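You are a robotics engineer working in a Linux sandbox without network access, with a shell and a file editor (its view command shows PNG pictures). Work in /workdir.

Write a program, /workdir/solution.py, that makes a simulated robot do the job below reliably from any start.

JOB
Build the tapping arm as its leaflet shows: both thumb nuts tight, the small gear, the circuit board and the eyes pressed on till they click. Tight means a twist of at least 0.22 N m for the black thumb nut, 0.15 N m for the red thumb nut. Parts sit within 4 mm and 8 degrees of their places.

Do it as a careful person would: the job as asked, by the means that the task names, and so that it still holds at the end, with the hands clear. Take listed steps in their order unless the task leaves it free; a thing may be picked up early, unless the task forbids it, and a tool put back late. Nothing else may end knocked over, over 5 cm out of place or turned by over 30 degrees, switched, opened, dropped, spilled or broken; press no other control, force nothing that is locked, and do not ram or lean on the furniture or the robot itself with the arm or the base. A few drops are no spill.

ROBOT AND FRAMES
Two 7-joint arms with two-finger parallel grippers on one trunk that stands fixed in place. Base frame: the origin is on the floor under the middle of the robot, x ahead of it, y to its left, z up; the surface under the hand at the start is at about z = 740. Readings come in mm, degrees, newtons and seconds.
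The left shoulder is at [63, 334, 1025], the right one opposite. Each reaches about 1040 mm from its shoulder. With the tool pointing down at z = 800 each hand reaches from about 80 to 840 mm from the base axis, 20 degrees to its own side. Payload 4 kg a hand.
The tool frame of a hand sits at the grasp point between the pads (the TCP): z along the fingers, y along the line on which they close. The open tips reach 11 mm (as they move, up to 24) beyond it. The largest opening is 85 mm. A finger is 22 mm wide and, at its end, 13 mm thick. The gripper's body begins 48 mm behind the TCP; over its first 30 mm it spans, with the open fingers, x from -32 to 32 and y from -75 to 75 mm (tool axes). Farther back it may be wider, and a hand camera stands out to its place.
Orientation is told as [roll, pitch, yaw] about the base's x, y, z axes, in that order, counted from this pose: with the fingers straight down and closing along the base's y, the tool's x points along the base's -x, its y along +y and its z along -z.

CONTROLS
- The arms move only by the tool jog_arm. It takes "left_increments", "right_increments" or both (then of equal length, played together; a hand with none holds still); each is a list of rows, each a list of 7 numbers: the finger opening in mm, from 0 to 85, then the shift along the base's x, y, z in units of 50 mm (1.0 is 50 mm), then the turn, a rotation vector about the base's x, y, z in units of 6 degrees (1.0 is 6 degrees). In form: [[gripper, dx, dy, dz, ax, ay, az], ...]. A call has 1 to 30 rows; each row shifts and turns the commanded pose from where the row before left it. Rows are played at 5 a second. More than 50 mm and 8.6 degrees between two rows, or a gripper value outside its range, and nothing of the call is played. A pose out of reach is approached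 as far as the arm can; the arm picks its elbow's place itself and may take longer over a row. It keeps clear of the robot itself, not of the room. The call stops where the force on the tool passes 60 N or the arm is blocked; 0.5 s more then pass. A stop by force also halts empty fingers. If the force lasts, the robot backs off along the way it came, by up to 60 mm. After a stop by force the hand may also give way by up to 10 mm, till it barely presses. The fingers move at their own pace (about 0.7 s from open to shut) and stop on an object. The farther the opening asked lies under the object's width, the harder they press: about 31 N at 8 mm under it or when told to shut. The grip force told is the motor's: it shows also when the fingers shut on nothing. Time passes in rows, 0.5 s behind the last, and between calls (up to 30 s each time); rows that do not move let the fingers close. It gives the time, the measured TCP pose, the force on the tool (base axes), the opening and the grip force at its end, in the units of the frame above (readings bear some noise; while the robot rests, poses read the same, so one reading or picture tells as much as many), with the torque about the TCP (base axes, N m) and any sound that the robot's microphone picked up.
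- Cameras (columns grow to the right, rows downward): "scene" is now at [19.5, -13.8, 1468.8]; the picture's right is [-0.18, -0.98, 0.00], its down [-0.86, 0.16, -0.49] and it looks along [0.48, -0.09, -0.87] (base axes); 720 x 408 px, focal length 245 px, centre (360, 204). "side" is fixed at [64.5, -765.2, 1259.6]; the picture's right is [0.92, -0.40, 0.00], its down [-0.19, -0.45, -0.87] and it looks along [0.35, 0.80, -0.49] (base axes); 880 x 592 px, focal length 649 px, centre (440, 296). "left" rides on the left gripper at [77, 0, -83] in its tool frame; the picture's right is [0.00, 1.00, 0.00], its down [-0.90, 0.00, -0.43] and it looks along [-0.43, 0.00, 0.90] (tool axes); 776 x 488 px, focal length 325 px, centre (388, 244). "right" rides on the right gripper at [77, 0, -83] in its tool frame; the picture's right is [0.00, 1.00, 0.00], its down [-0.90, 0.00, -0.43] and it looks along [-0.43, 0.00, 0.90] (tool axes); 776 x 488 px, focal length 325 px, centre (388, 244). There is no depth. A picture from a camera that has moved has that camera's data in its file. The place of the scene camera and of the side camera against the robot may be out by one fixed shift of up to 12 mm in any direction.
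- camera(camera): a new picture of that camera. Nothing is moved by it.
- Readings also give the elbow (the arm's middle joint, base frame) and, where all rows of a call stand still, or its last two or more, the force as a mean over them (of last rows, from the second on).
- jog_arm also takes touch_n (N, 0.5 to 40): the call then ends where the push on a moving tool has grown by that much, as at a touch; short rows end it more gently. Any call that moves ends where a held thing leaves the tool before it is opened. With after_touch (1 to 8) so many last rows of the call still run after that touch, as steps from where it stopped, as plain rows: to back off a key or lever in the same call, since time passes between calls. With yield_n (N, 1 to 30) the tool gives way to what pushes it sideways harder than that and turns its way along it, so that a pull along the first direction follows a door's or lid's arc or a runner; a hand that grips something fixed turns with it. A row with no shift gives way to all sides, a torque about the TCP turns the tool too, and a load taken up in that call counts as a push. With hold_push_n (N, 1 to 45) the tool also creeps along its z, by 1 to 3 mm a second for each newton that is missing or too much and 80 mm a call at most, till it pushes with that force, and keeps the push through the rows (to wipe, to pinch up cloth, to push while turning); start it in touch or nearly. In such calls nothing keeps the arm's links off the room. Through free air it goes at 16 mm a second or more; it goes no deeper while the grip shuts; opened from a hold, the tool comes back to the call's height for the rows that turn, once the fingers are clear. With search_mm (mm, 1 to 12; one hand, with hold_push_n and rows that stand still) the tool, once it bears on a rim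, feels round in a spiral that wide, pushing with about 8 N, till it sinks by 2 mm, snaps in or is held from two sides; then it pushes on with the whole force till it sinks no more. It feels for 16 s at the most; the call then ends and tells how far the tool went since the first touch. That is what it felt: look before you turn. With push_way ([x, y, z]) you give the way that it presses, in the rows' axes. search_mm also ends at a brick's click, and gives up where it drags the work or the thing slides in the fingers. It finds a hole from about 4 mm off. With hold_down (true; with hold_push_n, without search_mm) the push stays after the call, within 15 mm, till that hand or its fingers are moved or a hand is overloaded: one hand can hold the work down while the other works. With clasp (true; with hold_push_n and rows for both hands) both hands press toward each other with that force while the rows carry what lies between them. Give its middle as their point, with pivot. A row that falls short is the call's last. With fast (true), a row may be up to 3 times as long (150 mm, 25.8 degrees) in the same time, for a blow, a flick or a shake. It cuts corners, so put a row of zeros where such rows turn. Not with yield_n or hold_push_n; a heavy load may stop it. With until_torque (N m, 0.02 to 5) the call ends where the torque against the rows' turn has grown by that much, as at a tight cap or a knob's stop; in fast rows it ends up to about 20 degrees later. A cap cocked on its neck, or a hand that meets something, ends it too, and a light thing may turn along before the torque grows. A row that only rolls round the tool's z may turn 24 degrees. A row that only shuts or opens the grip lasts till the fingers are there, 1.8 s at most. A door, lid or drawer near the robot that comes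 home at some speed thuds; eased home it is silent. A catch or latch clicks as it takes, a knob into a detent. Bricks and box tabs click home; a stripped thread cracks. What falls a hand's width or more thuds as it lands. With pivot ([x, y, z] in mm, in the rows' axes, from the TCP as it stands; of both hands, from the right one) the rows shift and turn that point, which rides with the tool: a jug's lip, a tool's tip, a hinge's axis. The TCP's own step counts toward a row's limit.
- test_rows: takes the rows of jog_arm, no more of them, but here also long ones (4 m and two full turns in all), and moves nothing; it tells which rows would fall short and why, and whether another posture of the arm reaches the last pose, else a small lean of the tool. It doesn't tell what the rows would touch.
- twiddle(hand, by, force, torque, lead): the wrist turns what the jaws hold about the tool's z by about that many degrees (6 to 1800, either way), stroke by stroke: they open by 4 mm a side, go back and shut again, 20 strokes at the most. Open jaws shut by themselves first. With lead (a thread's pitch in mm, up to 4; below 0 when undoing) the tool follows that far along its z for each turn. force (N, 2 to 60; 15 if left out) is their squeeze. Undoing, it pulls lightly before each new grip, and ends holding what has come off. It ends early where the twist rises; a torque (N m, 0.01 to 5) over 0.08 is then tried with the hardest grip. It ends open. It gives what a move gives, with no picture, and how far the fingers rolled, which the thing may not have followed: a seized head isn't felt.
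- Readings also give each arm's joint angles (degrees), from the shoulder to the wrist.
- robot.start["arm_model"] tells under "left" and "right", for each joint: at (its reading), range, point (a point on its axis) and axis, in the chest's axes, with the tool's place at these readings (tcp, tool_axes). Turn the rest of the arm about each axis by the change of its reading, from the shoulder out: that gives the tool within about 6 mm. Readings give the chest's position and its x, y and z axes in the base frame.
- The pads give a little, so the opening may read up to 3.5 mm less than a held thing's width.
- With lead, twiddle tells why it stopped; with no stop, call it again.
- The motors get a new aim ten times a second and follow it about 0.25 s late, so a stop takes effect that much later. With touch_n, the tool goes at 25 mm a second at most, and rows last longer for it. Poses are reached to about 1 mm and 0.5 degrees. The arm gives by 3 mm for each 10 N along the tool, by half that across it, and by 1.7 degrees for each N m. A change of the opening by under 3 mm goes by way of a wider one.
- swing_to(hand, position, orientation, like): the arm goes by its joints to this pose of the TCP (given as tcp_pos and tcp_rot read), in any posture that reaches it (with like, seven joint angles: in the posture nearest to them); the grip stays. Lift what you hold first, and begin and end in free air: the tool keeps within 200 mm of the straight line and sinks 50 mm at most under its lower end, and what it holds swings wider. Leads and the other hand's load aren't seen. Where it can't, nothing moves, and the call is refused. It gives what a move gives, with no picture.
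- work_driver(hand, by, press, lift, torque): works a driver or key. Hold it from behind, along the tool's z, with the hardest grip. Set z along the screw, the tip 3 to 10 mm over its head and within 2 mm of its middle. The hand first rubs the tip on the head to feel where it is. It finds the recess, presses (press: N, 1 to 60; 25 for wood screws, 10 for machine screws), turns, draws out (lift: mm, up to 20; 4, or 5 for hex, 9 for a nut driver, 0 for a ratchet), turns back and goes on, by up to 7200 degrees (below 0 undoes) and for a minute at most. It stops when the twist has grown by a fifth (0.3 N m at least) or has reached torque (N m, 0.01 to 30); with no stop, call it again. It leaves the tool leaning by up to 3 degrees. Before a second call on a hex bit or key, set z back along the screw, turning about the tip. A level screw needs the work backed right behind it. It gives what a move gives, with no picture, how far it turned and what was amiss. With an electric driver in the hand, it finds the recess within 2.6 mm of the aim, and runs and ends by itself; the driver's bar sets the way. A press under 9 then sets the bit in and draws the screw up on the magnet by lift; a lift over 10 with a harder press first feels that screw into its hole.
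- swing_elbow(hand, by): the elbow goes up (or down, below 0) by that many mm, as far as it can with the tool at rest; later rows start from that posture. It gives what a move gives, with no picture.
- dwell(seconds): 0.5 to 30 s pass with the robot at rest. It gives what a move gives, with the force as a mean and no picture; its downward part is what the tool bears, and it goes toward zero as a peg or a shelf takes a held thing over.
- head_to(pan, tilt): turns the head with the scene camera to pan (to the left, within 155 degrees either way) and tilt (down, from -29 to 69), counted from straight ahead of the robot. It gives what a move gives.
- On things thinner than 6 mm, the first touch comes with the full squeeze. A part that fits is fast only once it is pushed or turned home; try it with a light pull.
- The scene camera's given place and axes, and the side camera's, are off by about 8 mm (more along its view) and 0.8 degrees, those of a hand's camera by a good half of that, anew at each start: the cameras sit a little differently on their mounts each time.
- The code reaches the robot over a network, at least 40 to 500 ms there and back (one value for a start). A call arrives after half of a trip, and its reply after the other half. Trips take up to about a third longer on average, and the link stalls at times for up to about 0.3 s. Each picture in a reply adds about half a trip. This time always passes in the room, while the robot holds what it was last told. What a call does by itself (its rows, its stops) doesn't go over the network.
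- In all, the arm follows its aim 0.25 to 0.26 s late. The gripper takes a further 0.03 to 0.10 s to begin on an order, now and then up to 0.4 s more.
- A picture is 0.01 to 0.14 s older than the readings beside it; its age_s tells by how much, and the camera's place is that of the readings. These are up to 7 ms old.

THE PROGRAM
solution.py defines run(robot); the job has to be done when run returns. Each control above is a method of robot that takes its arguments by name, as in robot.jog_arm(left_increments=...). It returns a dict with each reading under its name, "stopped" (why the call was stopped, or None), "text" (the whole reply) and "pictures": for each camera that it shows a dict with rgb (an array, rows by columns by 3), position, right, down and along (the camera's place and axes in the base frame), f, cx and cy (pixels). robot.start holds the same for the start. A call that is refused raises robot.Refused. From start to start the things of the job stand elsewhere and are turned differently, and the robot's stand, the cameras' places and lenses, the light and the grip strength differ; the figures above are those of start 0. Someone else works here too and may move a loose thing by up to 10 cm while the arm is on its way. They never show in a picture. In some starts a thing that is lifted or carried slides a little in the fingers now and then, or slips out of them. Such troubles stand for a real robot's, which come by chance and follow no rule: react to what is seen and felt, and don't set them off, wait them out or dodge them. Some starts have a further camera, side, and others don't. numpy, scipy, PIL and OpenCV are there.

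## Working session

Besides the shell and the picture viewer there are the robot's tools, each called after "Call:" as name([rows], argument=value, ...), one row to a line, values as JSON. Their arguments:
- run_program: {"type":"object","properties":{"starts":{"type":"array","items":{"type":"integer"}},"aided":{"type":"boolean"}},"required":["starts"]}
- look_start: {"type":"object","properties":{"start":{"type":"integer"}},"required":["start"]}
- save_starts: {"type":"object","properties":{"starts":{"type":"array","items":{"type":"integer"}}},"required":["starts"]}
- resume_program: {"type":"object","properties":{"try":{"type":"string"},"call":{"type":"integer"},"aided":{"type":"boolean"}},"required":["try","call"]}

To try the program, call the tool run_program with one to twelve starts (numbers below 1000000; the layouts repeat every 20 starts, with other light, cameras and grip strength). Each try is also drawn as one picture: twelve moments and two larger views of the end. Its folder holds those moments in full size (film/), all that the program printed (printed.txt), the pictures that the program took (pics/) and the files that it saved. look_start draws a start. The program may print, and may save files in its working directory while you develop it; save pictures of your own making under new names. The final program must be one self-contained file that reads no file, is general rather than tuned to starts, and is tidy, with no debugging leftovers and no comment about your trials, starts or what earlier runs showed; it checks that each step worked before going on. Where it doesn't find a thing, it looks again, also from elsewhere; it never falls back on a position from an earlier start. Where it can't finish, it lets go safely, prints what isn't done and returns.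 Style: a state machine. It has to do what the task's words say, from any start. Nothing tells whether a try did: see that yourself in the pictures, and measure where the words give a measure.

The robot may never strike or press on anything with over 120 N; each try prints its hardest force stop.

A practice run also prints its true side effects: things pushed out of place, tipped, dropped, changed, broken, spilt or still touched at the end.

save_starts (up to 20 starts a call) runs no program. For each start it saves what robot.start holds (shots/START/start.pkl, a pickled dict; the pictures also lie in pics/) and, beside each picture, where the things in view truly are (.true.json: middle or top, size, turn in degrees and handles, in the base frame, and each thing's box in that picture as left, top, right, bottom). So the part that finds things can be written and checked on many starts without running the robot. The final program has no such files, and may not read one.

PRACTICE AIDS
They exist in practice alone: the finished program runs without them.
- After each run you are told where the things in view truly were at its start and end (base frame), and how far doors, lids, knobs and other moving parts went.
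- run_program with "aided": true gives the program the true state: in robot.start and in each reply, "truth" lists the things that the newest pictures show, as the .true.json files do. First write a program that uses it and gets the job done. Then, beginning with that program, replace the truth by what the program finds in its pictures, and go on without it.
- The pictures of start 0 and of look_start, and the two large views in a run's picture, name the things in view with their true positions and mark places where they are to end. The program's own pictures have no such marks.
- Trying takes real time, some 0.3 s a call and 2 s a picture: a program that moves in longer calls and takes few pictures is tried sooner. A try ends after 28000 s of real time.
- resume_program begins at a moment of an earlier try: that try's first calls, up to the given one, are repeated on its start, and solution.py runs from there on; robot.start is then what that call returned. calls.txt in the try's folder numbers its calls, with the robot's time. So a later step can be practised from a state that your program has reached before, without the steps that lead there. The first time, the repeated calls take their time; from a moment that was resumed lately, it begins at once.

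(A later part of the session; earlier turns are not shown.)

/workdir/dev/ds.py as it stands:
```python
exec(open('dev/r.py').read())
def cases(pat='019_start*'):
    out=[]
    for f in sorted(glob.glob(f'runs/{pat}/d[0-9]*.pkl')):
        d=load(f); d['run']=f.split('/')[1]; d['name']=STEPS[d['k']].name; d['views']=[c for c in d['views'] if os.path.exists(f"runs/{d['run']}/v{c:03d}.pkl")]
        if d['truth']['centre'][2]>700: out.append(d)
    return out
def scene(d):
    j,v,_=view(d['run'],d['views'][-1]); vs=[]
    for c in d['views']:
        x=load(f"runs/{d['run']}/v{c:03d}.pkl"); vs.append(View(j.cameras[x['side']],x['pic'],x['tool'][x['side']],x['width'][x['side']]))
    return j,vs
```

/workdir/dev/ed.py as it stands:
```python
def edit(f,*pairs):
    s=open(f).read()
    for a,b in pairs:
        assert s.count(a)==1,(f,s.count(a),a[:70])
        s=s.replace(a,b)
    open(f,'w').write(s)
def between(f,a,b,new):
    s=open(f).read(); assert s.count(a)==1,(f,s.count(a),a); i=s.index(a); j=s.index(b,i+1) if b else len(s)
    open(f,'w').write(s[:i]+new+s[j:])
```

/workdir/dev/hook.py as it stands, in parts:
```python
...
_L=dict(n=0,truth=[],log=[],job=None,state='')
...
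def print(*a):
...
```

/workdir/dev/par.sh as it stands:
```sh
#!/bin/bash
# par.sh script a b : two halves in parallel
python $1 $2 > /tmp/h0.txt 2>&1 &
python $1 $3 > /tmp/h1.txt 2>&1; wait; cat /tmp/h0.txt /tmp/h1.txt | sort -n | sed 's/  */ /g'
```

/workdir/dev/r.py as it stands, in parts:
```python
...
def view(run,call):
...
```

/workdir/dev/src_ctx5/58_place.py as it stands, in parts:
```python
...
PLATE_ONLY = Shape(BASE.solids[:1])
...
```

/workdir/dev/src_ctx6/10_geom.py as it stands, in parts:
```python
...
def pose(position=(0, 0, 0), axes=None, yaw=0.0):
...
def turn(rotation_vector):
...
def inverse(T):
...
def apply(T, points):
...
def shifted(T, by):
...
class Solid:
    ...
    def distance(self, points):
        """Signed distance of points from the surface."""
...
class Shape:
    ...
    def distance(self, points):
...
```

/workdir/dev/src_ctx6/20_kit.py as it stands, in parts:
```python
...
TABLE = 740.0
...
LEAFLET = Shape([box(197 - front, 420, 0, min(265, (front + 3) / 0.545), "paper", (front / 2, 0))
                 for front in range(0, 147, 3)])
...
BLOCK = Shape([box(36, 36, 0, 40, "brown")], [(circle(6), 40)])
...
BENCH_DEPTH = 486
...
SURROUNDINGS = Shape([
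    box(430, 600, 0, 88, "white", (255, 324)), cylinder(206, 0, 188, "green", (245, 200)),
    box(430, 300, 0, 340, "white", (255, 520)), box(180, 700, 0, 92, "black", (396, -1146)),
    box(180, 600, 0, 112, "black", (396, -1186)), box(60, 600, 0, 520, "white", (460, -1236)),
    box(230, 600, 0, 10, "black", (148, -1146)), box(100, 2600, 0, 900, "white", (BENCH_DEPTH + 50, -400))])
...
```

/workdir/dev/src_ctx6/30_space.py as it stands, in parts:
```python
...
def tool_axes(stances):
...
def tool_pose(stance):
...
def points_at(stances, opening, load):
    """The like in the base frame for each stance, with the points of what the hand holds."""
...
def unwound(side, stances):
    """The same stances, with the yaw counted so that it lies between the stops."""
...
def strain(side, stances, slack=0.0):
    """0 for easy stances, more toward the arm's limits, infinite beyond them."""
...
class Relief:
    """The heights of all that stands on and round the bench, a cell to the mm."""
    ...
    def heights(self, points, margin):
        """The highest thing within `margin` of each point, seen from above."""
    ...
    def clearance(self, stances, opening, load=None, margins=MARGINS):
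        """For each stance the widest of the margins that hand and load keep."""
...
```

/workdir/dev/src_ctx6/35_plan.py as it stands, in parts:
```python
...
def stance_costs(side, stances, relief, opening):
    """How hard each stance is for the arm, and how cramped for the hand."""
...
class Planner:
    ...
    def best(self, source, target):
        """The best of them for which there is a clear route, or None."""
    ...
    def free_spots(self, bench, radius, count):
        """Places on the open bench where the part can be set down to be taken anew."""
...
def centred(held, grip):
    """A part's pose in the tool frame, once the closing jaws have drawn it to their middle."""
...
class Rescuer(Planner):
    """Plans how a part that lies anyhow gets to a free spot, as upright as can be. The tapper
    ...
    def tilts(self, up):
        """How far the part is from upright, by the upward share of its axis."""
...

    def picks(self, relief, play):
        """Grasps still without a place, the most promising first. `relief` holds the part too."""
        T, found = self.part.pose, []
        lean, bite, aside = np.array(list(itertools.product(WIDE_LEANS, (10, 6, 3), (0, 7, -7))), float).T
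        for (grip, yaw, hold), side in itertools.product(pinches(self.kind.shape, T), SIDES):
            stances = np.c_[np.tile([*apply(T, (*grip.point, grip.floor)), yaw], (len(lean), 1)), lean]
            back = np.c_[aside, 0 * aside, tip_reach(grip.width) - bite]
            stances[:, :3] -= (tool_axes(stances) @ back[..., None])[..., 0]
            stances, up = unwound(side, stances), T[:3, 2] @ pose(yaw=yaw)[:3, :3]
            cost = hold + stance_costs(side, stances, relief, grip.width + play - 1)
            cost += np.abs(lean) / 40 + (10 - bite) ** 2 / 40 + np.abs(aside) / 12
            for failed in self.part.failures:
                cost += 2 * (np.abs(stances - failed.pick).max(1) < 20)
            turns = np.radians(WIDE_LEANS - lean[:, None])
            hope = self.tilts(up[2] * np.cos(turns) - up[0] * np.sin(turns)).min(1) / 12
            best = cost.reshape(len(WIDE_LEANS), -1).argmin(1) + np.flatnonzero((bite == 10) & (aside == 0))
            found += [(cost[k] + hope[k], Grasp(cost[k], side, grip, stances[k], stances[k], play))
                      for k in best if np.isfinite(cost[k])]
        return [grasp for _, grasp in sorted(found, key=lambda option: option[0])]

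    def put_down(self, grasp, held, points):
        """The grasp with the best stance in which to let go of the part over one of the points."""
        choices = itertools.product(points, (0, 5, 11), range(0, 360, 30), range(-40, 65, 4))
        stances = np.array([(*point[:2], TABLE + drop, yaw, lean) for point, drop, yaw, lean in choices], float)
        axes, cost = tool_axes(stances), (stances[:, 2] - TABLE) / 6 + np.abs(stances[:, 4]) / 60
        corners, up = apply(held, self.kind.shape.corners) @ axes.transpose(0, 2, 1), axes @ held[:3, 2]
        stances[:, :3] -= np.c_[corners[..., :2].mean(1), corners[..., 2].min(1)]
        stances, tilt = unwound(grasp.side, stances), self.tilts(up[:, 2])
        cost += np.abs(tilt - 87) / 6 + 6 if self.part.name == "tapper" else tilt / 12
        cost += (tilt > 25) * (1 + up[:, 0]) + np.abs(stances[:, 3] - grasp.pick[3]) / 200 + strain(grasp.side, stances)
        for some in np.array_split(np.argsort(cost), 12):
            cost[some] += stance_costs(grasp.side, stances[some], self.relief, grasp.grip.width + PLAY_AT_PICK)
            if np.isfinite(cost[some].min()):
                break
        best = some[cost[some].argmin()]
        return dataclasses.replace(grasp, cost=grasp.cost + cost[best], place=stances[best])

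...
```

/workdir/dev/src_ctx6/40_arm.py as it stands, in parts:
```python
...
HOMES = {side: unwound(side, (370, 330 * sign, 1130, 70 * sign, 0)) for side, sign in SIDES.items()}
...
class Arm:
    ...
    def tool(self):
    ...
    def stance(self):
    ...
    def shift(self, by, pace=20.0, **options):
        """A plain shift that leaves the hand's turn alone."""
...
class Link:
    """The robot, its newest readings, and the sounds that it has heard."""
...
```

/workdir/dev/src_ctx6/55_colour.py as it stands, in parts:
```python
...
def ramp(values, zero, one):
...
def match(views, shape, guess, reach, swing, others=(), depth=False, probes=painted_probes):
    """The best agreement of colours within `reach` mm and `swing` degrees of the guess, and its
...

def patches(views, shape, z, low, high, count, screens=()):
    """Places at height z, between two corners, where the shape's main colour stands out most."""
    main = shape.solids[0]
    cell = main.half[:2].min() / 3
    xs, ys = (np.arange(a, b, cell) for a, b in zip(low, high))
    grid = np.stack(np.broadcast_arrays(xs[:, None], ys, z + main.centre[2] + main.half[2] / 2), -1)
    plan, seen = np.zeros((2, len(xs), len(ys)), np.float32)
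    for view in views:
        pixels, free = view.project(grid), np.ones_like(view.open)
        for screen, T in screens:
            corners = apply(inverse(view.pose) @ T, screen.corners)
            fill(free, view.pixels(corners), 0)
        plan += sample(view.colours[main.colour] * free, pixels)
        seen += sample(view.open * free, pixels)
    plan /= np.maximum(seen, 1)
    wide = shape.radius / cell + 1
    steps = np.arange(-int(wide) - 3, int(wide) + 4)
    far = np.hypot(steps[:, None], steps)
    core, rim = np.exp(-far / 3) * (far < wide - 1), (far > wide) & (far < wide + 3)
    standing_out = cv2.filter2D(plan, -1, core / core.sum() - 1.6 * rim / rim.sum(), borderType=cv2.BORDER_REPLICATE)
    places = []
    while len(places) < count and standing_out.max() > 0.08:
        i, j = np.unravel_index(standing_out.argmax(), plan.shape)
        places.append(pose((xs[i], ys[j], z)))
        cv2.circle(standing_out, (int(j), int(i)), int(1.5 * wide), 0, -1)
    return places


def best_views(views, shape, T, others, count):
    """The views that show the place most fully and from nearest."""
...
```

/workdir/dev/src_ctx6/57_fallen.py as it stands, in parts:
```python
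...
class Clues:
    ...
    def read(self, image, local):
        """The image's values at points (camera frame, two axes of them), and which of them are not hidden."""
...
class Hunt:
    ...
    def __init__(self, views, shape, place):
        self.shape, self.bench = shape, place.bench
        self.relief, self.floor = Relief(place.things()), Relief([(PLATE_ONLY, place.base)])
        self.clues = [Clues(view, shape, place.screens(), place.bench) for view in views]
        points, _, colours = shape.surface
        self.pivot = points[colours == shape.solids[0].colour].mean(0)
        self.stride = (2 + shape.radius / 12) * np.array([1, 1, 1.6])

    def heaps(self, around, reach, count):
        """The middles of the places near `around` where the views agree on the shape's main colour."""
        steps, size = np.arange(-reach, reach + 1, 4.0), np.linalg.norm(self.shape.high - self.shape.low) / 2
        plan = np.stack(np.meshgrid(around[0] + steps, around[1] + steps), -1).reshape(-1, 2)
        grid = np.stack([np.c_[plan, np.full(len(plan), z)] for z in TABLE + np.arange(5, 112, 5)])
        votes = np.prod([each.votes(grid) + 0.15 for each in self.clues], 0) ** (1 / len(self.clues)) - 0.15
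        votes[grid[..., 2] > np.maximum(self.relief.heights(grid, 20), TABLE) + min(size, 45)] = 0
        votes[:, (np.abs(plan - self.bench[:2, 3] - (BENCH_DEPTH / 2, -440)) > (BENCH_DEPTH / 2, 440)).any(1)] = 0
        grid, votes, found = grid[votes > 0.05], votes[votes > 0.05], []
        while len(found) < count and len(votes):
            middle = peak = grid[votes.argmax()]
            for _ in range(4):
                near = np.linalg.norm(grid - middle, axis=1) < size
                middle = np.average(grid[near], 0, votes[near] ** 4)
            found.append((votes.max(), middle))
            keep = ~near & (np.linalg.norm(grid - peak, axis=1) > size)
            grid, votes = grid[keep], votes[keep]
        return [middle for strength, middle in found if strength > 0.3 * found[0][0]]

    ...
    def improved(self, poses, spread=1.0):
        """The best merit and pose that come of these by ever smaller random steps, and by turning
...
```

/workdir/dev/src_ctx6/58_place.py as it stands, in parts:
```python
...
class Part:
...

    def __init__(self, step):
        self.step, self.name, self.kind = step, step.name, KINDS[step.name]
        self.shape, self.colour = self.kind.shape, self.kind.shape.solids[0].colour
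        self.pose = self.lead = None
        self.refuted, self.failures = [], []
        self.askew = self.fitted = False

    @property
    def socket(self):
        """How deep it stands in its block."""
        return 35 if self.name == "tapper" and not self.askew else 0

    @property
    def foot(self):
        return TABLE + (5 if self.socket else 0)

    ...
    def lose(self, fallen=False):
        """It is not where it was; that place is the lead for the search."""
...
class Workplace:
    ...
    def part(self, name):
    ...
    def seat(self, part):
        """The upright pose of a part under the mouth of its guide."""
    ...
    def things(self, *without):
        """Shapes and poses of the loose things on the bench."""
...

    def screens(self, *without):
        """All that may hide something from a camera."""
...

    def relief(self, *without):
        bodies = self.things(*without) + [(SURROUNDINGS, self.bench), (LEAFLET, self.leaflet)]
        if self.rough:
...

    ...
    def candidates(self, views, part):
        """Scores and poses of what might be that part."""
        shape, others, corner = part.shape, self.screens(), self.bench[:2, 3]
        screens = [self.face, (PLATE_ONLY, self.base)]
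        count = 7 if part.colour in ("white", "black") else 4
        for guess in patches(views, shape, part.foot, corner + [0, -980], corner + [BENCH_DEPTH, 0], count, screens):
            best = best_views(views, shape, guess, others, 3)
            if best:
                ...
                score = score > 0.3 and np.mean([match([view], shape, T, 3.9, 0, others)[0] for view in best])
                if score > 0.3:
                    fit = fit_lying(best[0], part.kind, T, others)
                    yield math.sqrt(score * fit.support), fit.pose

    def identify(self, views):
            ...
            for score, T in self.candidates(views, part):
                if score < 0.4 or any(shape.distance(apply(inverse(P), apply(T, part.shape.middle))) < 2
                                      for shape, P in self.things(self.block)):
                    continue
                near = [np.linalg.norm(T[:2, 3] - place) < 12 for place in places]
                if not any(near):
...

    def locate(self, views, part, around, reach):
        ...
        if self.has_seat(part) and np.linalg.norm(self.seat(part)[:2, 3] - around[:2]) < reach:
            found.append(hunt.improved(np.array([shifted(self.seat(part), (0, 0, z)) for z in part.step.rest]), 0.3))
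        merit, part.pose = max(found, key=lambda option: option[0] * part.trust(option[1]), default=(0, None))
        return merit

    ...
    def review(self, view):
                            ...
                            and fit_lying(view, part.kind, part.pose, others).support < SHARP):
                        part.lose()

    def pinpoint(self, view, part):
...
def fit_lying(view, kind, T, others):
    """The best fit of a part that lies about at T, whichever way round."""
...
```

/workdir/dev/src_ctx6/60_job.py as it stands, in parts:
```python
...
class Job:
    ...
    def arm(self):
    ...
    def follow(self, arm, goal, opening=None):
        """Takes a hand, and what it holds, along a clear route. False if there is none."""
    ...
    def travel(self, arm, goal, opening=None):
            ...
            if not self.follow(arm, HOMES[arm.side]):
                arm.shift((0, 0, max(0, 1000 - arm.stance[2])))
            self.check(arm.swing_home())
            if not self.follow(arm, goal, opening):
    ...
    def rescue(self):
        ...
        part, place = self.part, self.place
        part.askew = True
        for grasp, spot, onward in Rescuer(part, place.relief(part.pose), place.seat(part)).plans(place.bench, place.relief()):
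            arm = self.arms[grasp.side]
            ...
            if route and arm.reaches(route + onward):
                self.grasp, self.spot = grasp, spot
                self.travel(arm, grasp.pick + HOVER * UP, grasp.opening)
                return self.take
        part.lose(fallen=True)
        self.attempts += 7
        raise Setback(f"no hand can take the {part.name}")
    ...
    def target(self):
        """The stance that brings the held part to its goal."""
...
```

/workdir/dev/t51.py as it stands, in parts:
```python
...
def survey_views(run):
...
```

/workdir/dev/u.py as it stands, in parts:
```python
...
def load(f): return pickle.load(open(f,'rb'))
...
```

```bash
cd /workdir && pkill -f t52.py; cat /tmp/h0.txt /tmp/h1.txt | sort | cut -c1-260
```

```text
015_start0 ok  eye T[.56, 0.47] F0.31@(311, -581) 38s
015_start2 ok  eye T[.64, 0.59] F0.42@(378, -883) 38s
015_start3 ok  tapper T[.56] F0.43@(70, -537) ; eye T[.61, 0.49] F0.28@(299, -581) 26s
015_start4 ok  tapper T[.52] F0.29@(247, -597) ; eye T[.53, 0.51] F0.30@(474, -178) 25s
015_start5 ok  eye T[.61, 0.6] F0.51@(474, -173) 26s
015_start6 ok  board T[.55] F0.00@0 28s
015_start7 BAD [('eye', None)] eye T[.43, 0.37] F0.33@(426, -949) 27s
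015_start8 ok  eye T[.64, 0.55] F0.41@(479, -365) 30s
016_start0 skip ValueError('min() iterable argument is empty')
017_start0 skip ValueError('min() iterable argument is empty')
018_start0 ok  eye T[.57, 0.44] F0.37@(375, -885) 30s
018_start12 ok   25s
018_start14 ok  spacer T[.48] F0.00@0 ; tapper T[.52] F0.32@(156, -684) ; eye T[.59, 0.48] F0.38@(382, -883) 41s
018_start15 ok  black nut T[.53] F0.24@(338, -830) ; eye T[.58, 0.52] F0.00@0 35s
018_start19 ok   59s
018_start4 ok  tapper T[.51] F0.29@(253, -600) ; eye T[.51, 0.51] F0.27@(474, -178) 53s
018_start5 ok  eye T[.64, 0.61] F0.44@(472, -177) 58s
018_start6 ok  board T[.53] F0.00@0 ; forearm T[.54] F0.25@(369, -931) 54s
018_start8 ok  tapper T[.51] F0.35@(238, -685) ; eye T[.65, 0.53] F0.33@(384, -890) 41s
018_start9 skip ValueError('min() iterable argument is empty')
019_start21 ok  eye T[.56, 0.55] F0.32@(308, -607) 32s
019_start22 ok  spacer T[.84] F0.46@(417, -966) ; ring T[.8] F0.46@(415, -966) ; tapper T[.56] F0.44@(82, -579) ; eye T[.66, 0.65] F0.44@(450, -912) 47s
019_start23 ok  tapper T[.57] F0.57@(68, -540) 48s
019_start24 ok  forearm T[.52] F0.22@(137, -104) ; eye T[.49, 0.46] F0.32@(305, -581) 28s
019_start27 BAD [('spacer', None)] battery T[.53] F0.41@(445, -177) ; board T[.54] F0.00@0 ; spacer T[] F0.00@0 ; eye T[.51, 0.49] F0.44@(474, -177) 50s
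019_start28 ok  eye T[.52, 0.5] F0.40@(468, -963) 40s
019_start29 ok   50s
019_start30 ok  small gear T[.55] F0.45@(47, -568) ; tapper T[.5] F0.34@(177, -503) ; eye T[.47, 0.42] F0.40@(474, -173) 43s
019_start33 ok  tapper T[.55] F0.34@(59, -642) ; eye T[.58, 0.44] F0.38@(417, -342) 51s
019_start37 ok  tapper T[.61] F0.49@(100, -687) ; eye T[.53, 0.51] F0.30@(378, -838) 42s
```

```bash
cd /workdir && cat > dev/t53.py <<'E'
__name__='x'; exec(open('dev/t51.py').read())
for run in sys.argv[1:]:
    j,vs=survey_views(run); P=j.place
    for p in P.parts: p.pose=None; p.fitted=False; p.askew=False; p.refuted=[]; p.lead=None
    P.block=None; part=P.part('tapper'); rel=P.relief()
    print(run)
    for s,T in P.candidates(vs,part):
        b=match(best_views(vs,BLOCK,pose((*T[:2,3],TABLE)),P.screens(),3) or vs, BLOCK, pose((*T[:2,3], TABLE)), 2, 45, P.screens())[0]
        print('   ',round(s,2),apply(inverse(P.bench),T[:3,3]).round(),'onbase',apply(inverse(P.base),T[:3,3]).round(),'block %.2f'%b,flush=True)
E
timeout 500 dev/par.sh dev/t53.py "019_start23 019_start37 015_start3" "019_start22 018_start8 018_start14" >/dev/null; cat /tmp/h0.txt /tmp/h1.txt
```

```text
019_start23
    0.57 [ 148. -710.    5.] onbase [330.  -1.   5.] block 0.69
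    0.57 [  68. -540.    5.] onbase [161. -81.   5.] block 0.04
    0.24 [ 147. -677.    5.] onbase [297.  -1.   5.] block 0.24
019_start37
    0.61 [ 149. -710.    5.] onbase [305.  -4.   5.] block 0.63
    0.25 [ 135. -606.    5.] onbase [201. -19.   5.] block 0.01
    0.49 [ 100. -687.    5.] onbase [282. -53.   5.] block -0.04
    0.13 [ 151. -677.    5.] onbase [272.  -3.   5.] block 0.14
015_start3
    0.56 [ 150. -710.    5.] onbase [331.  -0.   5.] block 0.67
    0.43 [  70. -537.    5.] onbase [158. -80.   5.] block 0.02
    0.09 [  44. -627.    5.] onbase [ 248. -106.    5.] block 0.08
019_start22
    0.56 [ 149. -709.    5.] onbase [-326.  -34.    5.] block 0.67
    0.11 [ 103. -555.    5.] onbase [-169.   -2.    5.] block 0.01
    0.44 [  82. -579.    5.] onbase [-190.   21.    5.] block 0.01
    0.13 [ 141. -650.    5.] onbase [-266.  -31.    5.] block -0.06
018_start8
    0.51 [ 150. -710.    5.] onbase [374. -11.   5.] block 0.63
    0.29 [ 222. -597.    5.] onbase [260.  60.   5.] block 0.04
    0.35 [ 238. -685.    5.] onbase [348.  78.   5.] block 0.05
    0.3 [ 184. -682.    5.] onbase [346.  23.   5.] block -0.04
018_start14
    0.52 [ 150. -710.    5.] onbase [330.   0.   5.] block 0.71
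    0.28 [ 188. -595.    5.] onbase [215.  38.   5.] block 0.00
    0.32 [ 156. -684.    5.] onbase [305.   6.   5.] block 0.24
    0.27 [ 213. -684.    5.] onbase [304.  63.   5.] block 0.02
```

```bash
cd /workdir && grep -c "left the tool" runs/*/log.txt | grep -v ":0"; grep -l " real " runs/019*/log.txt
```

```text
runs/015_start2/log.txt:2
runs/018_start0/log.txt:2
runs/018_start12/log.txt:4
runs/018_start5/log.txt:2
runs/019_start27/log.txt:2
runs/019_start23/log.txt
runs/019_start27/log.txt
```

```bash
cd /workdir && cat > /tmp/e.py <<'E'
exec(open('dev/ed.py').read())
edit('src/58_place.py',
('''    def screens(self, *without):''','''    @property
    def fixtures(self):
        return [(SURROUNDINGS, self.bench), (LEAFLET, self.leaflet)]

    def screens(self, *without):'''),
("self.things(*without) + [(SURROUNDINGS, self.bench), (LEAFLET, self.leaflet)]","self.things(*without) + self.fixtures"),
('''        screens = [self.face, (PLATE_ONLY, self.base)]
        count = 7 if part.colour in ("white", "black") else 4
        for guess in patches(views, shape, part.foot, corner + [0, -980], corner + [BENCH_DEPTH, 0], count, screens):
''','''        screens, taken = [self.face, (PLATE_ONLY, self.base)], Relief(self.things(self.block) + self.fixtures)
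        count = 6 if part.colour in ("white", "black") else 4
        for guess in patches(views, shape, part.foot, corner + [0, -980], corner + [BENCH_DEPTH, 0], count, screens, taken):
'''),
('''                if score > 0.3:
                    fit = fit_lying(best[0], part.kind, T, others)
''','''                if score > 0.3 and part.socket:
                    score *= ramp(match(best, BLOCK, shifted(T, (0, 0, TABLE - part.foot)), 2, 45, self.screens(self.block))[0], 0, 0.5)
                if score > 0.3 and not taken.heights(T[:3, 3], 3):
                    fit = fit_lying(best[0], part.kind, T, others)
'''),
('''                if score < 0.4 or any(shape.distance(apply(inverse(P), apply(T, part.shape.middle))) < 2
                                      for shape, P in self.things(self.block)):
                    continue
''','''                if score < 0.4:
                    continue
'''))
edit('src/55_colour.py',
('''def patches(views, shape, z, low, high, count, screens=()):
    """Places at height z, between two corners, where the shape's main colour stands out most."""''',
'''def patches(views, shape, z, low, high, count, screens=(), taken=None):
    """Places at height z, between two corners and not `taken`, where the shape's main colour stands out most."""'''),
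('''    places = []
    while len(places)''','''    if taken:
        standing_out[taken.heights(grid, 3) > 0] = 0
    places = []
    while len(places)'''))
edit('src/57_fallen.py',
('''        self.shape, self.bench = shape, place.bench
''','''        self.shape, self.bench, self.fixtures = shape, place.bench, Relief(place.fixtures)
'''),
('''        grid, votes, found = grid[votes''','''        votes[:, self.fixtures.heights(plan, 6) > 0] = 0
        grid, votes, found = grid[votes'''))
edit('src/60_job.py',
('''        part.askew = True
        for grasp, spot, onward''','''        for grasp, spot, onward'''),
('''                self.grasp, self.spot = grasp, spot
''','''                self.grasp, self.spot, part.askew = grasp, spot, True
'''),
('''        part.lose(fallen=True)
        self.attempts += 7''','''        part.lose()
        self.attempts += 7'''))
E
python /tmp/e.py && (timeout 280 dev/par.sh dev/t52.py "020_start10 019_start23 015_start5 019_start30 020_start34" "020_start32 019_start37 019_start22 019_start27 020_start26") ; cat dev/t49.py
```

```text
015_start5 ok eye T[.61, 0.6] F0.42@(30, -353) 26s
019_start22 ok 31s
019_start23 ok 29s
019_start27 BAD [('spacer', None)] battery T[.53] F0.00@0 ; board T[.54] F0.00@0 ; spacer T[] F0.00@0 ; eye T[.51, 0.49] F0.00@0 28s
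019_start30 ok small gear T[.55] F0.45@(47, -568) ; tapper T[.5] F0.00@0 ; eye T[.47, 0.42] F0.00@0 28s
019_start37 ok eye T[.53, 0.51] F0.00@0 28s
020_start10 ok eye T[.52, 0.47] F0.00@0 30s
020_start26 ok eye T[.6, 0.51] F0.00@0 28s
020_start32 ok eye T[.82, 0.54] F0.00@0 35s
020_start34 ok spacer T[.54] F0.00@0 27s
exec(open('dev/ds.py').read())
C=cases()
for i in (51,60):
    d=C[i]; j,v,_=view(d['run'],d['views'][-1]); P=j.place; part=P.parts[d['k']]; part.pose,part.askew,fitted=load(f'/tmp/est_{d["run"]}_{d["k"]}.pkl')
    R=Rescuer(part,P.relief(part.pose),P.seat(part)); pts=R.free_spots(P.bench,44,4); print(d['run'],'spots',pts,'base',P.base[:3,3],yaw_of(P.base),'bench',P.bench[:3,3], [q.name for q in P.parts if q.in_the_dark])
    if i==51:
        for g in R.picks(P.relief(),12)[:6]:
            held=centred(inverse(tool_pose(g.pick))@part.pose,g.grip); h=R.put_down(g,held,pts); print(g.side,g.cost,g.pick,h.cost,h.place)
    else:
        print(apply(inverse(P.base),apply(part.pose,part.shape.middle)),len(list(pinches(part.shape,part.pose))),[len(R.picks(P.relief(),p)) for p in(12,6,3)])
```

```bash
cd /workdir && ls /tmp/est_* | wc -l; timeout 300 python dev/t49.py; timeout 250 python dev/t48.py 51 13 60 10
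```

```text
60
019_start33 spots [array([669.1, 299.7, 740. ]), array([414.1, -75.3, 740. ]), array([ 414.1, -315.3,  740. ]), array([579.1, 314.7, 740. ])] base [542.2  16.2 740. ] -85.89896702465184 bench [355.1 369.7 740. ] []
left 8.473854312483192 [626.  -65.8 766.1 183.   48. ] 18.519324173257104 [431.6 -75.3 764.7 180.  -24. ]
right 8.473854312483192 [626.  -65.8 766.1 183.   48. ] 18.519324173257104 [431.6 -75.3 764.7 180.  -24. ]
left 9.098854312483192 [626.3 -65.8 769.1 183.   40. ] 19.572395489144128 [433.5 -75.3 766.4 180.  -28. ]
right 9.098854312483192 [626.3 -65.8 769.1 183.   40. ] 19.572395489144128 [433.5 -75.3 766.4 180.  -28. ]
019_start36 spots [array([484.5, 274.1, 740. ]), array([424.5, 259.1, 740. ]), array([ 484.5, -145.9,  740. ]), array([469.5, 334.1, 740. ])] base [430.   54.1 740. ] 101.7957242404881 bench [305.5 419.1 740. ] []
[  1.4 -15.1  26.4] 14 [0, 0, 0]
51 board t176 l18.5 w51+12 l48>-24 t112 | l13.5 w51+12 l-24>36 t120 | l13.5 w51+12 l-24>36 t120 | l13.5 w51+12 l-24>36 t120 19s
13 forearm t90 r7.2 w19+12 l-8>60 t22 15s
60 eye t83 NONE 2s
10 tapper t45 NONE 7s
```

```bash
cd /workdir && cat > dev/t49.py <<'E'
exec(open('dev/ds.py').read())
C=cases()
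d=C[51]; j,v,_=view(d['run'],d['views'][-1]); P=j.place; part=P.parts[d['k']]; part.pose,part.askew,fitted=load(f'/tmp/est_{d["run"]}_{d["k"]}.pkl')
part.pose=pose((431,-75,752),turn([180,0,0]))@pose(yaw=90)
R=Rescuer(part,P.relief(part.pose),P.seat(part)); pts=R.free_spots(P.bench,44,4); print(pts,P.rough,[q.name for q in P.parts if q.in_the_dark])
G=R.picks(P.relief(),12)
print(sorted({(round(g.grip.width),g.pick[4]) for g in G}))
for g in G[:14]:
    held=centred(inverse(tool_pose(g.pick))@part.pose,g.grip); h=R.put_down(g,held,pts); print(g.side,round(g.cost,1),g.pick,round(h.cost,1),h.place)
g=G[0]; held=centred(inverse(tool_pose(g.pick))@part.pose,g.grip)
for lean in range(28,65,4):
    st=np.array([(*p[:2],TABLE+dr,yaw,lean) for p in pts for dr in(0,5,11) for yaw in range(0,360,30)],float)
    c=apply(held,part.shape.corners)@tool_axes(st).transpose(0,2,1); st[:,:3]-=np.c_[c[...,:2].mean(1),c[...,2].min(1)]; st=unwound(g.side,st)
    pt,f=points_at(st,g.grip.width+12,None)
    print(lean,np.isfinite(strain(g.side,st)).sum(),(R.relief.clearance(st,g.grip.width+12)>0).sum(),np.isfinite(stance_costs(g.side,st,R.relief,g.grip.width+12)).sum(),pt[:,~f,2].min(1).max().round(),pt[:,f,2].min(1).max().round())
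E
timeout 300 python dev/t49.py
```

```text
[array([669.1, 299.7, 740. ]), array([414.1, -75.3, 740. ]), array([ 414.1, -315.3,  740. ]), array([579.1, 314.7, 740. ])] False []
[(27, np.float64(-32.0)), (27, np.float64(-24.0)), (27, np.float64(-16.0)), (27, np.float64(-8.0)), (27, np.float64(0.0)), (27, np.float64(8.0)), (27, np.float64(16.0)), (27, np.float64(24.0)), (27, np.float64(32.0)), (27, np.float64(40.0)), (27, np.float64(48.0)), (27, np.float64(56.0)), (51, np.float64(-32.0)), (51, np.float64(-24.0)), (51, np.float64(-16.0)), (51, np.float64(-8.0)), (51, np.float64(0.0)), (51, np.float64(8.0)), (51, np.float64(16.0)), (51, np.float64(24.0)), (51, np.float64(32.0)), (51, np.float64(40.0)), (51, np.float64(48.0)), (51, np.float64(56.0))]
left 2.4 [425.  -74.9 762.3   0.  -24. ] 13.5 [427.5 -75.3 765.8   0.   36. ]
right 2.4 [425.  -74.9 762.3 360.  -24. ] 13.8 [ 405.3 -330.6  762.   240.    56. ]
left 2.4 [437.  -74.9 762.3 180.  -24. ] 13.7 [396.4 -75.3 762.  180.   56. ]
right 2.4 [437.  -74.9 762.3 180.  -24. ] 13.5 [ 405.2 -330.6  762.   240.    56. ]
left 3.2 [429.1 -74.9 765.1   0.  -32. ] 13.9 [432.8 -75.3 762.8   0.   32. ]
right 3.2 [429.1 -74.9 765.1 360.  -32. ] 14.6 [428.8 -83.7 764.3 330.   24. ]
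left 2.6 [417.  -74.9 762.3   0.  -24. ] 13.6 [423.5 -69.8 772.5  30.   40. ]
right 2.6 [417.  -74.9 762.3 360.  -24. ] 13.6 [423.6 -80.7 772.5 330.   40. ]
left 2.6 [429.  -74.9 762.3 180.  -24. ] 15.9 [588.2 298.8 762.2 300.   44. ]
right 2.6 [429.  -74.9 762.3 180.  -24. ] 15.0 [ 414.2 -297.   762.2   90.    44. ]
left 2.6 [433.  -75.  762.3   0.  -24. ] 14.7 [430.9 -75.3 764.6   0.   32. ]
right 2.6 [433.  -75.  762.3 360.  -24. ] 15.3 [414.1 -94.  761.2 270.   48. ]
left 2.6 [445.  -75.  762.3 180.  -24. ] 13.6 [396.7 -75.3 768.8 180.   60. ]
right 2.6 [445.  -75.  762.3 180.  -24. ] 13.5 [ 405.4 -330.4  768.8  240.    60. ]
28 105 89 73 784.0 756.0
32 105 84 69 782.0 756.0
36 102 76 64 779.0 756.0
40 99 73 62 777.0 755.0
44 96 70 60 775.0 755.0
48 90 65 53 772.0 755.0
52 87 51 41 769.0 754.0
56 87 41 31 762.0 754.0
60 85 23 18 755.0 753.0
64 82 11 9 747.0 753.0
```

```bash
cd /workdir && cat > /tmp/e.py <<'E'
exec(open('dev/ed.py').read())
edit('src/35_plan.py',
('''    def picks(self, relief, play):''','''    def drawback(self, tilt):
        """The cost of letting go at that tilt: the part falls upright, on its side, or on its back."""
        if self.part.name == "tapper":
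            return np.abs(tilt - 87) / 6 + 6
        return np.interp(tilt, (0, 25, 60, 92, 115, 180), (0, 2, 6, 7, 16, 20))

    def picks(self, relief, play):'''),
("hope = self.tilts(up[2] * np.cos(turns) - up[0] * np.sin(turns)).min(1) / 12",
 "hope = np.interp(self.tilts(up[2] * np.cos(turns) - up[0] * np.sin(turns)).min(1), (0, 92, 115, 180), (0, 8, 16, 20))"),
('''        cost += np.abs(tilt - 87) / 6 + 6 if self.part.name == "tapper" else tilt / 12
        cost += (tilt > 25) * (1 + up[:, 0]) + np.abs(stances[:, 3] - grasp.pick[3]) / 200 + strain(grasp.side, stances)
''','''        cost += self.drawback(tilt) + (tilt > 25) * (1 + up[:, 0])
        cost += np.abs(stances[:, 3] - grasp.pick[3]) / 200 + strain(grasp.side, stances)
'''))
E
python /tmp/e.py; timeout 570 dev/par.sh dev/t48.py h0 h1
```

```text
0 battery t10 l3.2 w27+12 l-8>-16 t2 6s
1 motor t59 l4.3 w41+12 l24>-36 t1 6s
3 small gear t74 l6.4 w24+12 l56>0 t18 8s
5 big gear t25 l3.7 w54+12 l-16>8 t1 5s
6 upper arm t17 l4.1 w21+12 l0>20 t3 10s
8 black nut t89 r6.4 w34+12 l0>60 t149 8s
9 forearm t14 l3.6 w55+12 l0>8 t6 8s
10 tapper t45 NONE 7s
12 black nut t1 l2.3 w33+12 l-8>0 t8 5s
13 forearm t90 r7.1 w19+12 l-8>60 t22 13s
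14 battery t180 l15.0 w49+12 l-32>52 t96 | l5.7 w49+12 l-32>44 t14 8s
15 board t2 l3.0 w27+12 l0>0 t2 7s
16 small gear t89 r9.8 w27+12 l0>56 t145 8s
17 big gear t75 l5.2 w54+12 l56>-8 t11 5s
18 upper arm t23 l4.0 w21+12 l0>16 t7 6s
20 black nut t23 l4.5 w36+12 l0>-16 t0 6s
21 forearm t23 l4.6 w54+12 l8>-8 t4 8s
22 tapper t90 r7.3 w17+12 l56>-34 direct 9s
24 upper arm t22 l3.3 w21+12 l-16>0 t6 7s
25 black nut t13 r2.7 w34+12 l0>0 t12 5s
26 forearm t17 l4.3 w28+12 l0>-8 t4 6s
27 tapper t25 l4.9 w17+12 l0>25 direct 10s
31 spacer t1 l2.0 w22+12 l0>0 t1 10s
32 big gear t2 l3.3 w54+12 l0>0 t1 6s
33 upper arm t114 r15.0 w19+12 l-24>56 t92 | r9.4 w28+12 l-32>64 t20 13s
34 ring t63 r5.5 w25+12 l32>-12 t19 5s
37 tapper t94 r10.7 w16+12 l-8>0 t86 | r7.7 w16+12 l-32>55 direct 17s
38 tapper t87 l11.5 w16+12 l16>16 t87 | l7.2 w17+12 l56>-31 direct 17s
39 battery t91 l5.4 w49+12 l56>-32 t3 8s
40 motor t95 r6.3 w41+12 l-32>56 t7 7s
41 board t177 r15.1 w51+12 l-32>52 t93 | l6.9 w51+12 l-24>48 t18 11s
42 small gear t27 l4.8 w24+12 l-8>20 t1 5s
43 spacer t1 r2.0 w22+12 l0>0 t1 18s
44 upper arm t29 l5.6 w24+12 l0>16 t7 10s
48 tapper t89 l10.2 w16+12 l0>0 t89 | r7.2 w17+12 l56>-31 direct 19s
49 battery t19 l3.6 w49+12 l0>20 t1 10s
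51 board t176 r20.3 w51+12 l48>-40 t96 | r5.1 w51+12 l56>-16 t18 9s
53 spacer t90 l11.7 w30+12 l-16>0 t90 | r5.4 w22+12 l-24>60 t174 21s
54 big gear t14 l3.4 w54+12 l8>0 t6 7s
55 upper arm t1 l3.5 w21+12 l0>0 t0 8s
57 black nut t16 l3.8 w33+12 l0>12 t4 5s
58 tapper t45 l5.4 w16+12 l-16>29 direct 12s
60 eye t83 NONE 2s
```

```bash
cd /workdir && cat > /tmp/e.py <<'E'
exec(open('dev/ed.py').read())
edit('src/58_place.py',
('''            found.append(hunt.improved(np.array([shifted(self.seat(part), (0, 0, z)) for z in part.step.rest]), 0.3))
''','''            merit, T = hunt.improved(np.array([shifted(self.seat(part), (0, 0, z)) for z in part.step.rest]), 0.3)
            found.append((merit + 0.6 * (part.name == "tapper"), T))  # Little of the tapper shows at its seat
'''))
E
python /tmp/e.py; cat > dev/x31.py <<'E'
# emulated slips: the jaws open for a moment while a part is carried
_P=float(__import__('os').environ.get('P',0.22)); _D=dict(rng=None,grasp=None,phase=None,count=0)
_call2=Link.call
def _c2(self,control,**k):
    j=_L['job']; D=_D
    if D['rng'] is None: D['rng']=np.random.default_rng(int(abs(sum(self.readings['left_tcp_pos'])+sum(self.readings['right_joint angles']))*10)+SEED)
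    rng=D['rng']
    if control=='jog_arm' and j.held is not None and j.grasp is not None:
        if D['grasp'] is not j.grasp:
            D['grasp']=j.grasp; D['phase']=None
            if D['count']<4 and rng.random()<_P and not j.part.askew: D['phase']=rng.choice(['carry','carry','carry','align','lower']); D['skip']=rng.uniform(0,1)
        key=f'{j.arm.side}_increments'
        if D['phase']==_L['state'] and key in k and not k.get('hold_push_n') and k[key][0][0]==0:
            rows=k[key]; far=np.linalg.norm((j.arm.stance-j.target())[:2])
            if D['phase']!='carry' or len(rows)<30 or rng.random()<0.5:
                n=int(len(rows)*D['skip']); wide=min(85,j.arm.width+9); D['phase']=None; D['count']+=1
                if D['phase']=='lower': n=min(n,4)
                rest={a:b for a,b in k.items() if a!=key}
                r=_call2(self,control,**{key:rows[:n]},**rest) if n else {}
                if r.get('stopped'): return r
                _call2(self,control,**{key:[[wide,0,0,0,0,0,0]]*2})
                r=dict(_call2(self,control,**{key:[[wide,0,0,.6,0,0,0]]})) if 0 else {}
                r=dict(_call2(self,control,**{key:[[0,0,0,0,0,0,0]]*2}))
                if j.arm.width>2: print('    > EMU caught again'); return r
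                print(f"EMU drop {j.part.name} in {_L['state']} h{apply(j.arm.tool@j.held,j.part.shape.middle)[2]-TABLE:.0f} d{np.linalg.norm((j.arm.stance-j.target())[:2]):.0f}")
                r['stopped']='the held thing left the tool'; return r
    return _call2(self,control,**k)
Link.call=_c2
SEED=1
E
grep -n "left the tool" -B6 -A3 runs/018_start12/log.txt runs/018_start5/log.txt | cut -c1-220 | head -60; sed -n '/def swing_home/,/stopped/p' src/40_arm.py; grep -n "swing_to" runs/020_start10/log.txt
```

```text
runs/018_start12/log.txt-1-6 overview   
runs/018_start12/log.txt-2-7 survey scene[0. 0. 0.] left[ 0.8  5.6 -4.5] right[-3.5 -5.9 -2.2] base:[ 0.1 -0.2  0.2] y-0.2 missing [] bas=0.55 bat=0.67 mot=0.46 boa=0.68 sma=0.75 spa=0.56 big=0.86 upp=0.90 rin=0.66 bla=0
runs/018_start12/log.txt-3-74 choose == battery left 0.9 w48 lean 0  
runs/018_start12/log.txt-4-74 approach battery:[-0.  -0.3  0.5] y0.3 bat=0.44 
runs/018_start12/log.txt-5-81 take w48.1  
runs/018_start12/log.txt:6:    > 88 jog_arm stopped in row 3 (left hand): the held thing left the tool; the commanded pose is now the measured one 
runs/018_start12/log.txt:7:carry: stopped in row 3 (left hand): the held thing left the tool; the commanded pose is now the measured one
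runs/018_start12/log.txt-8-88 recover   
runs/018_start12/log.txt-9-90 choose   
runs/018_start12/log.txt-10-90 search  bat=0.51 
--
runs/018_start12/log.txt-25-130 lower gap -0.4 F[-0.8 -0.3  0.6]  
runs/018_start12/log.txt-26-131 verify motor:[-1.5 -0.5 -1.2] y-1.1 mot=0.37 bas=0.44 
runs/018_start12/log.txt-27-134 confirm motor:[-0.1 -0.3  0.5] y-0.8 base:[-0.2 -0.5  0.2] y-0.4 bas=0.44 mot=0.43 
runs/018_start12/log.txt-28-135 choose == board left 3.4 w26 lean 8  
runs/018_start12/log.txt-29-135 approach board:[-0.1  0.5  0. ] y0.2 boa=0.74 
runs/018_start12/log.txt-30-139 take w26.2  
runs/018_start12/log.txt:31:    > 146 jog_arm stopped in row 17 (left hand): the held thing left the tool; the commanded pose is now the measured one 
runs/018_start12/log.txt:32:carry: stopped in row 17 (left hand): the held thing left the tool; the commanded pose is now the measured one
runs/018_start12/log.txt-33-146 recover   
runs/018_start12/log.txt-34-148 choose   
runs/018_start12/log.txt-35-    > 230 swing_to  [-55.4, 1.5, -55.9, 90.3, 1.3, 88.9, 109.7] [-84.6, 7.4, -33.0, 89.6, 3.9, 84.1, 130.9]
--
runs/018_start5/log.txt-20-118 approach board:[ 0.9 -0.1  0. ] y0.3 boa=0.49 
runs/018_start5/log.txt-21-122 take w25.7  
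runs/018_start5/log.txt-22-129 align board:[ 0.3 -0.4 -0.5] y-0.4 base:[ 0.1 -0.2  0.3] y-0.0 boa=0.65 bas=0.35 
runs/018_start5/log.txt-23-130 find_base  bas=0.51 
runs/018_start5/log.txt-24-find_base: the base is not where it was
runs/018_start5/log.txt-25-136 recover   
runs/018_start5/log.txt:26:    > 140 jog_arm stopped in row 30 (left hand): the held thing left the tool; the commanded pose is now the measured one 
runs/018_start5/log.txt:27:carry: stopped in row 30 (left hand): the held thing left the tool; the commanded pose is now the measured one
runs/018_start5/log.txt-28-140 recover   
runs/018_start5/log.txt-29-142 choose   
runs/018_start5/log.txt-30-    > 198 swing_to  [25.3, -1.4, 25.0, 92.3, 0.6, 89.0, 109.9] [-35.3, 5.2, 22.9, 91.3, -2.1, 84.2, 138.2]
    def swing_home(self):
        """From free air into an elbow-up posture in front of the shoulder."""
        x, y, z, yaw, _ = HOMES[self.side].tolist()
        return self.link.call("swing_to", hand=self.side, position=[x, y, z], orientation=[0, 0, wrap(yaw)],
                              like=[0, 0, 0, 90, 0, 90, 110])["stopped"]
136:    > 382 swing_to  [11.5, -1.2, 11.7, 92.2, 0.1, 88.7, 110.2] [-26.6, 5.2, 32.5, 91.7, -3.0, 84.0, 139.4]
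164:    return self.link.call("swing_to", hand=self.side, position=[x, y, z], orientation=[0, 0, wrap(yaw)],
183:    > 570 swing_to  [-25.8, 5.4, 33.7, 91.3, -3.2, 84.1, 139.5] [7.1, -0.8, 7.1, 91.9, 0.3, 88.8, 110.0]
```

```bash
cd /workdir && cat > /tmp/e.py <<'E'
exec(open('dev/ed.py').read())
edit('src/60_job.py',
('''                arm.shift((0, 0, max(0, 1000 - arm.stance[2])))
''','''                arm.shift((0, 0, max(0, 1060 - arm.stance[2])))
                self.follow(arm, HOMES[arm.side])
'''))
E
python /tmp/e.py; X=dev/x31.py python dev/mk.py dev
```

```text
2442 lines
```

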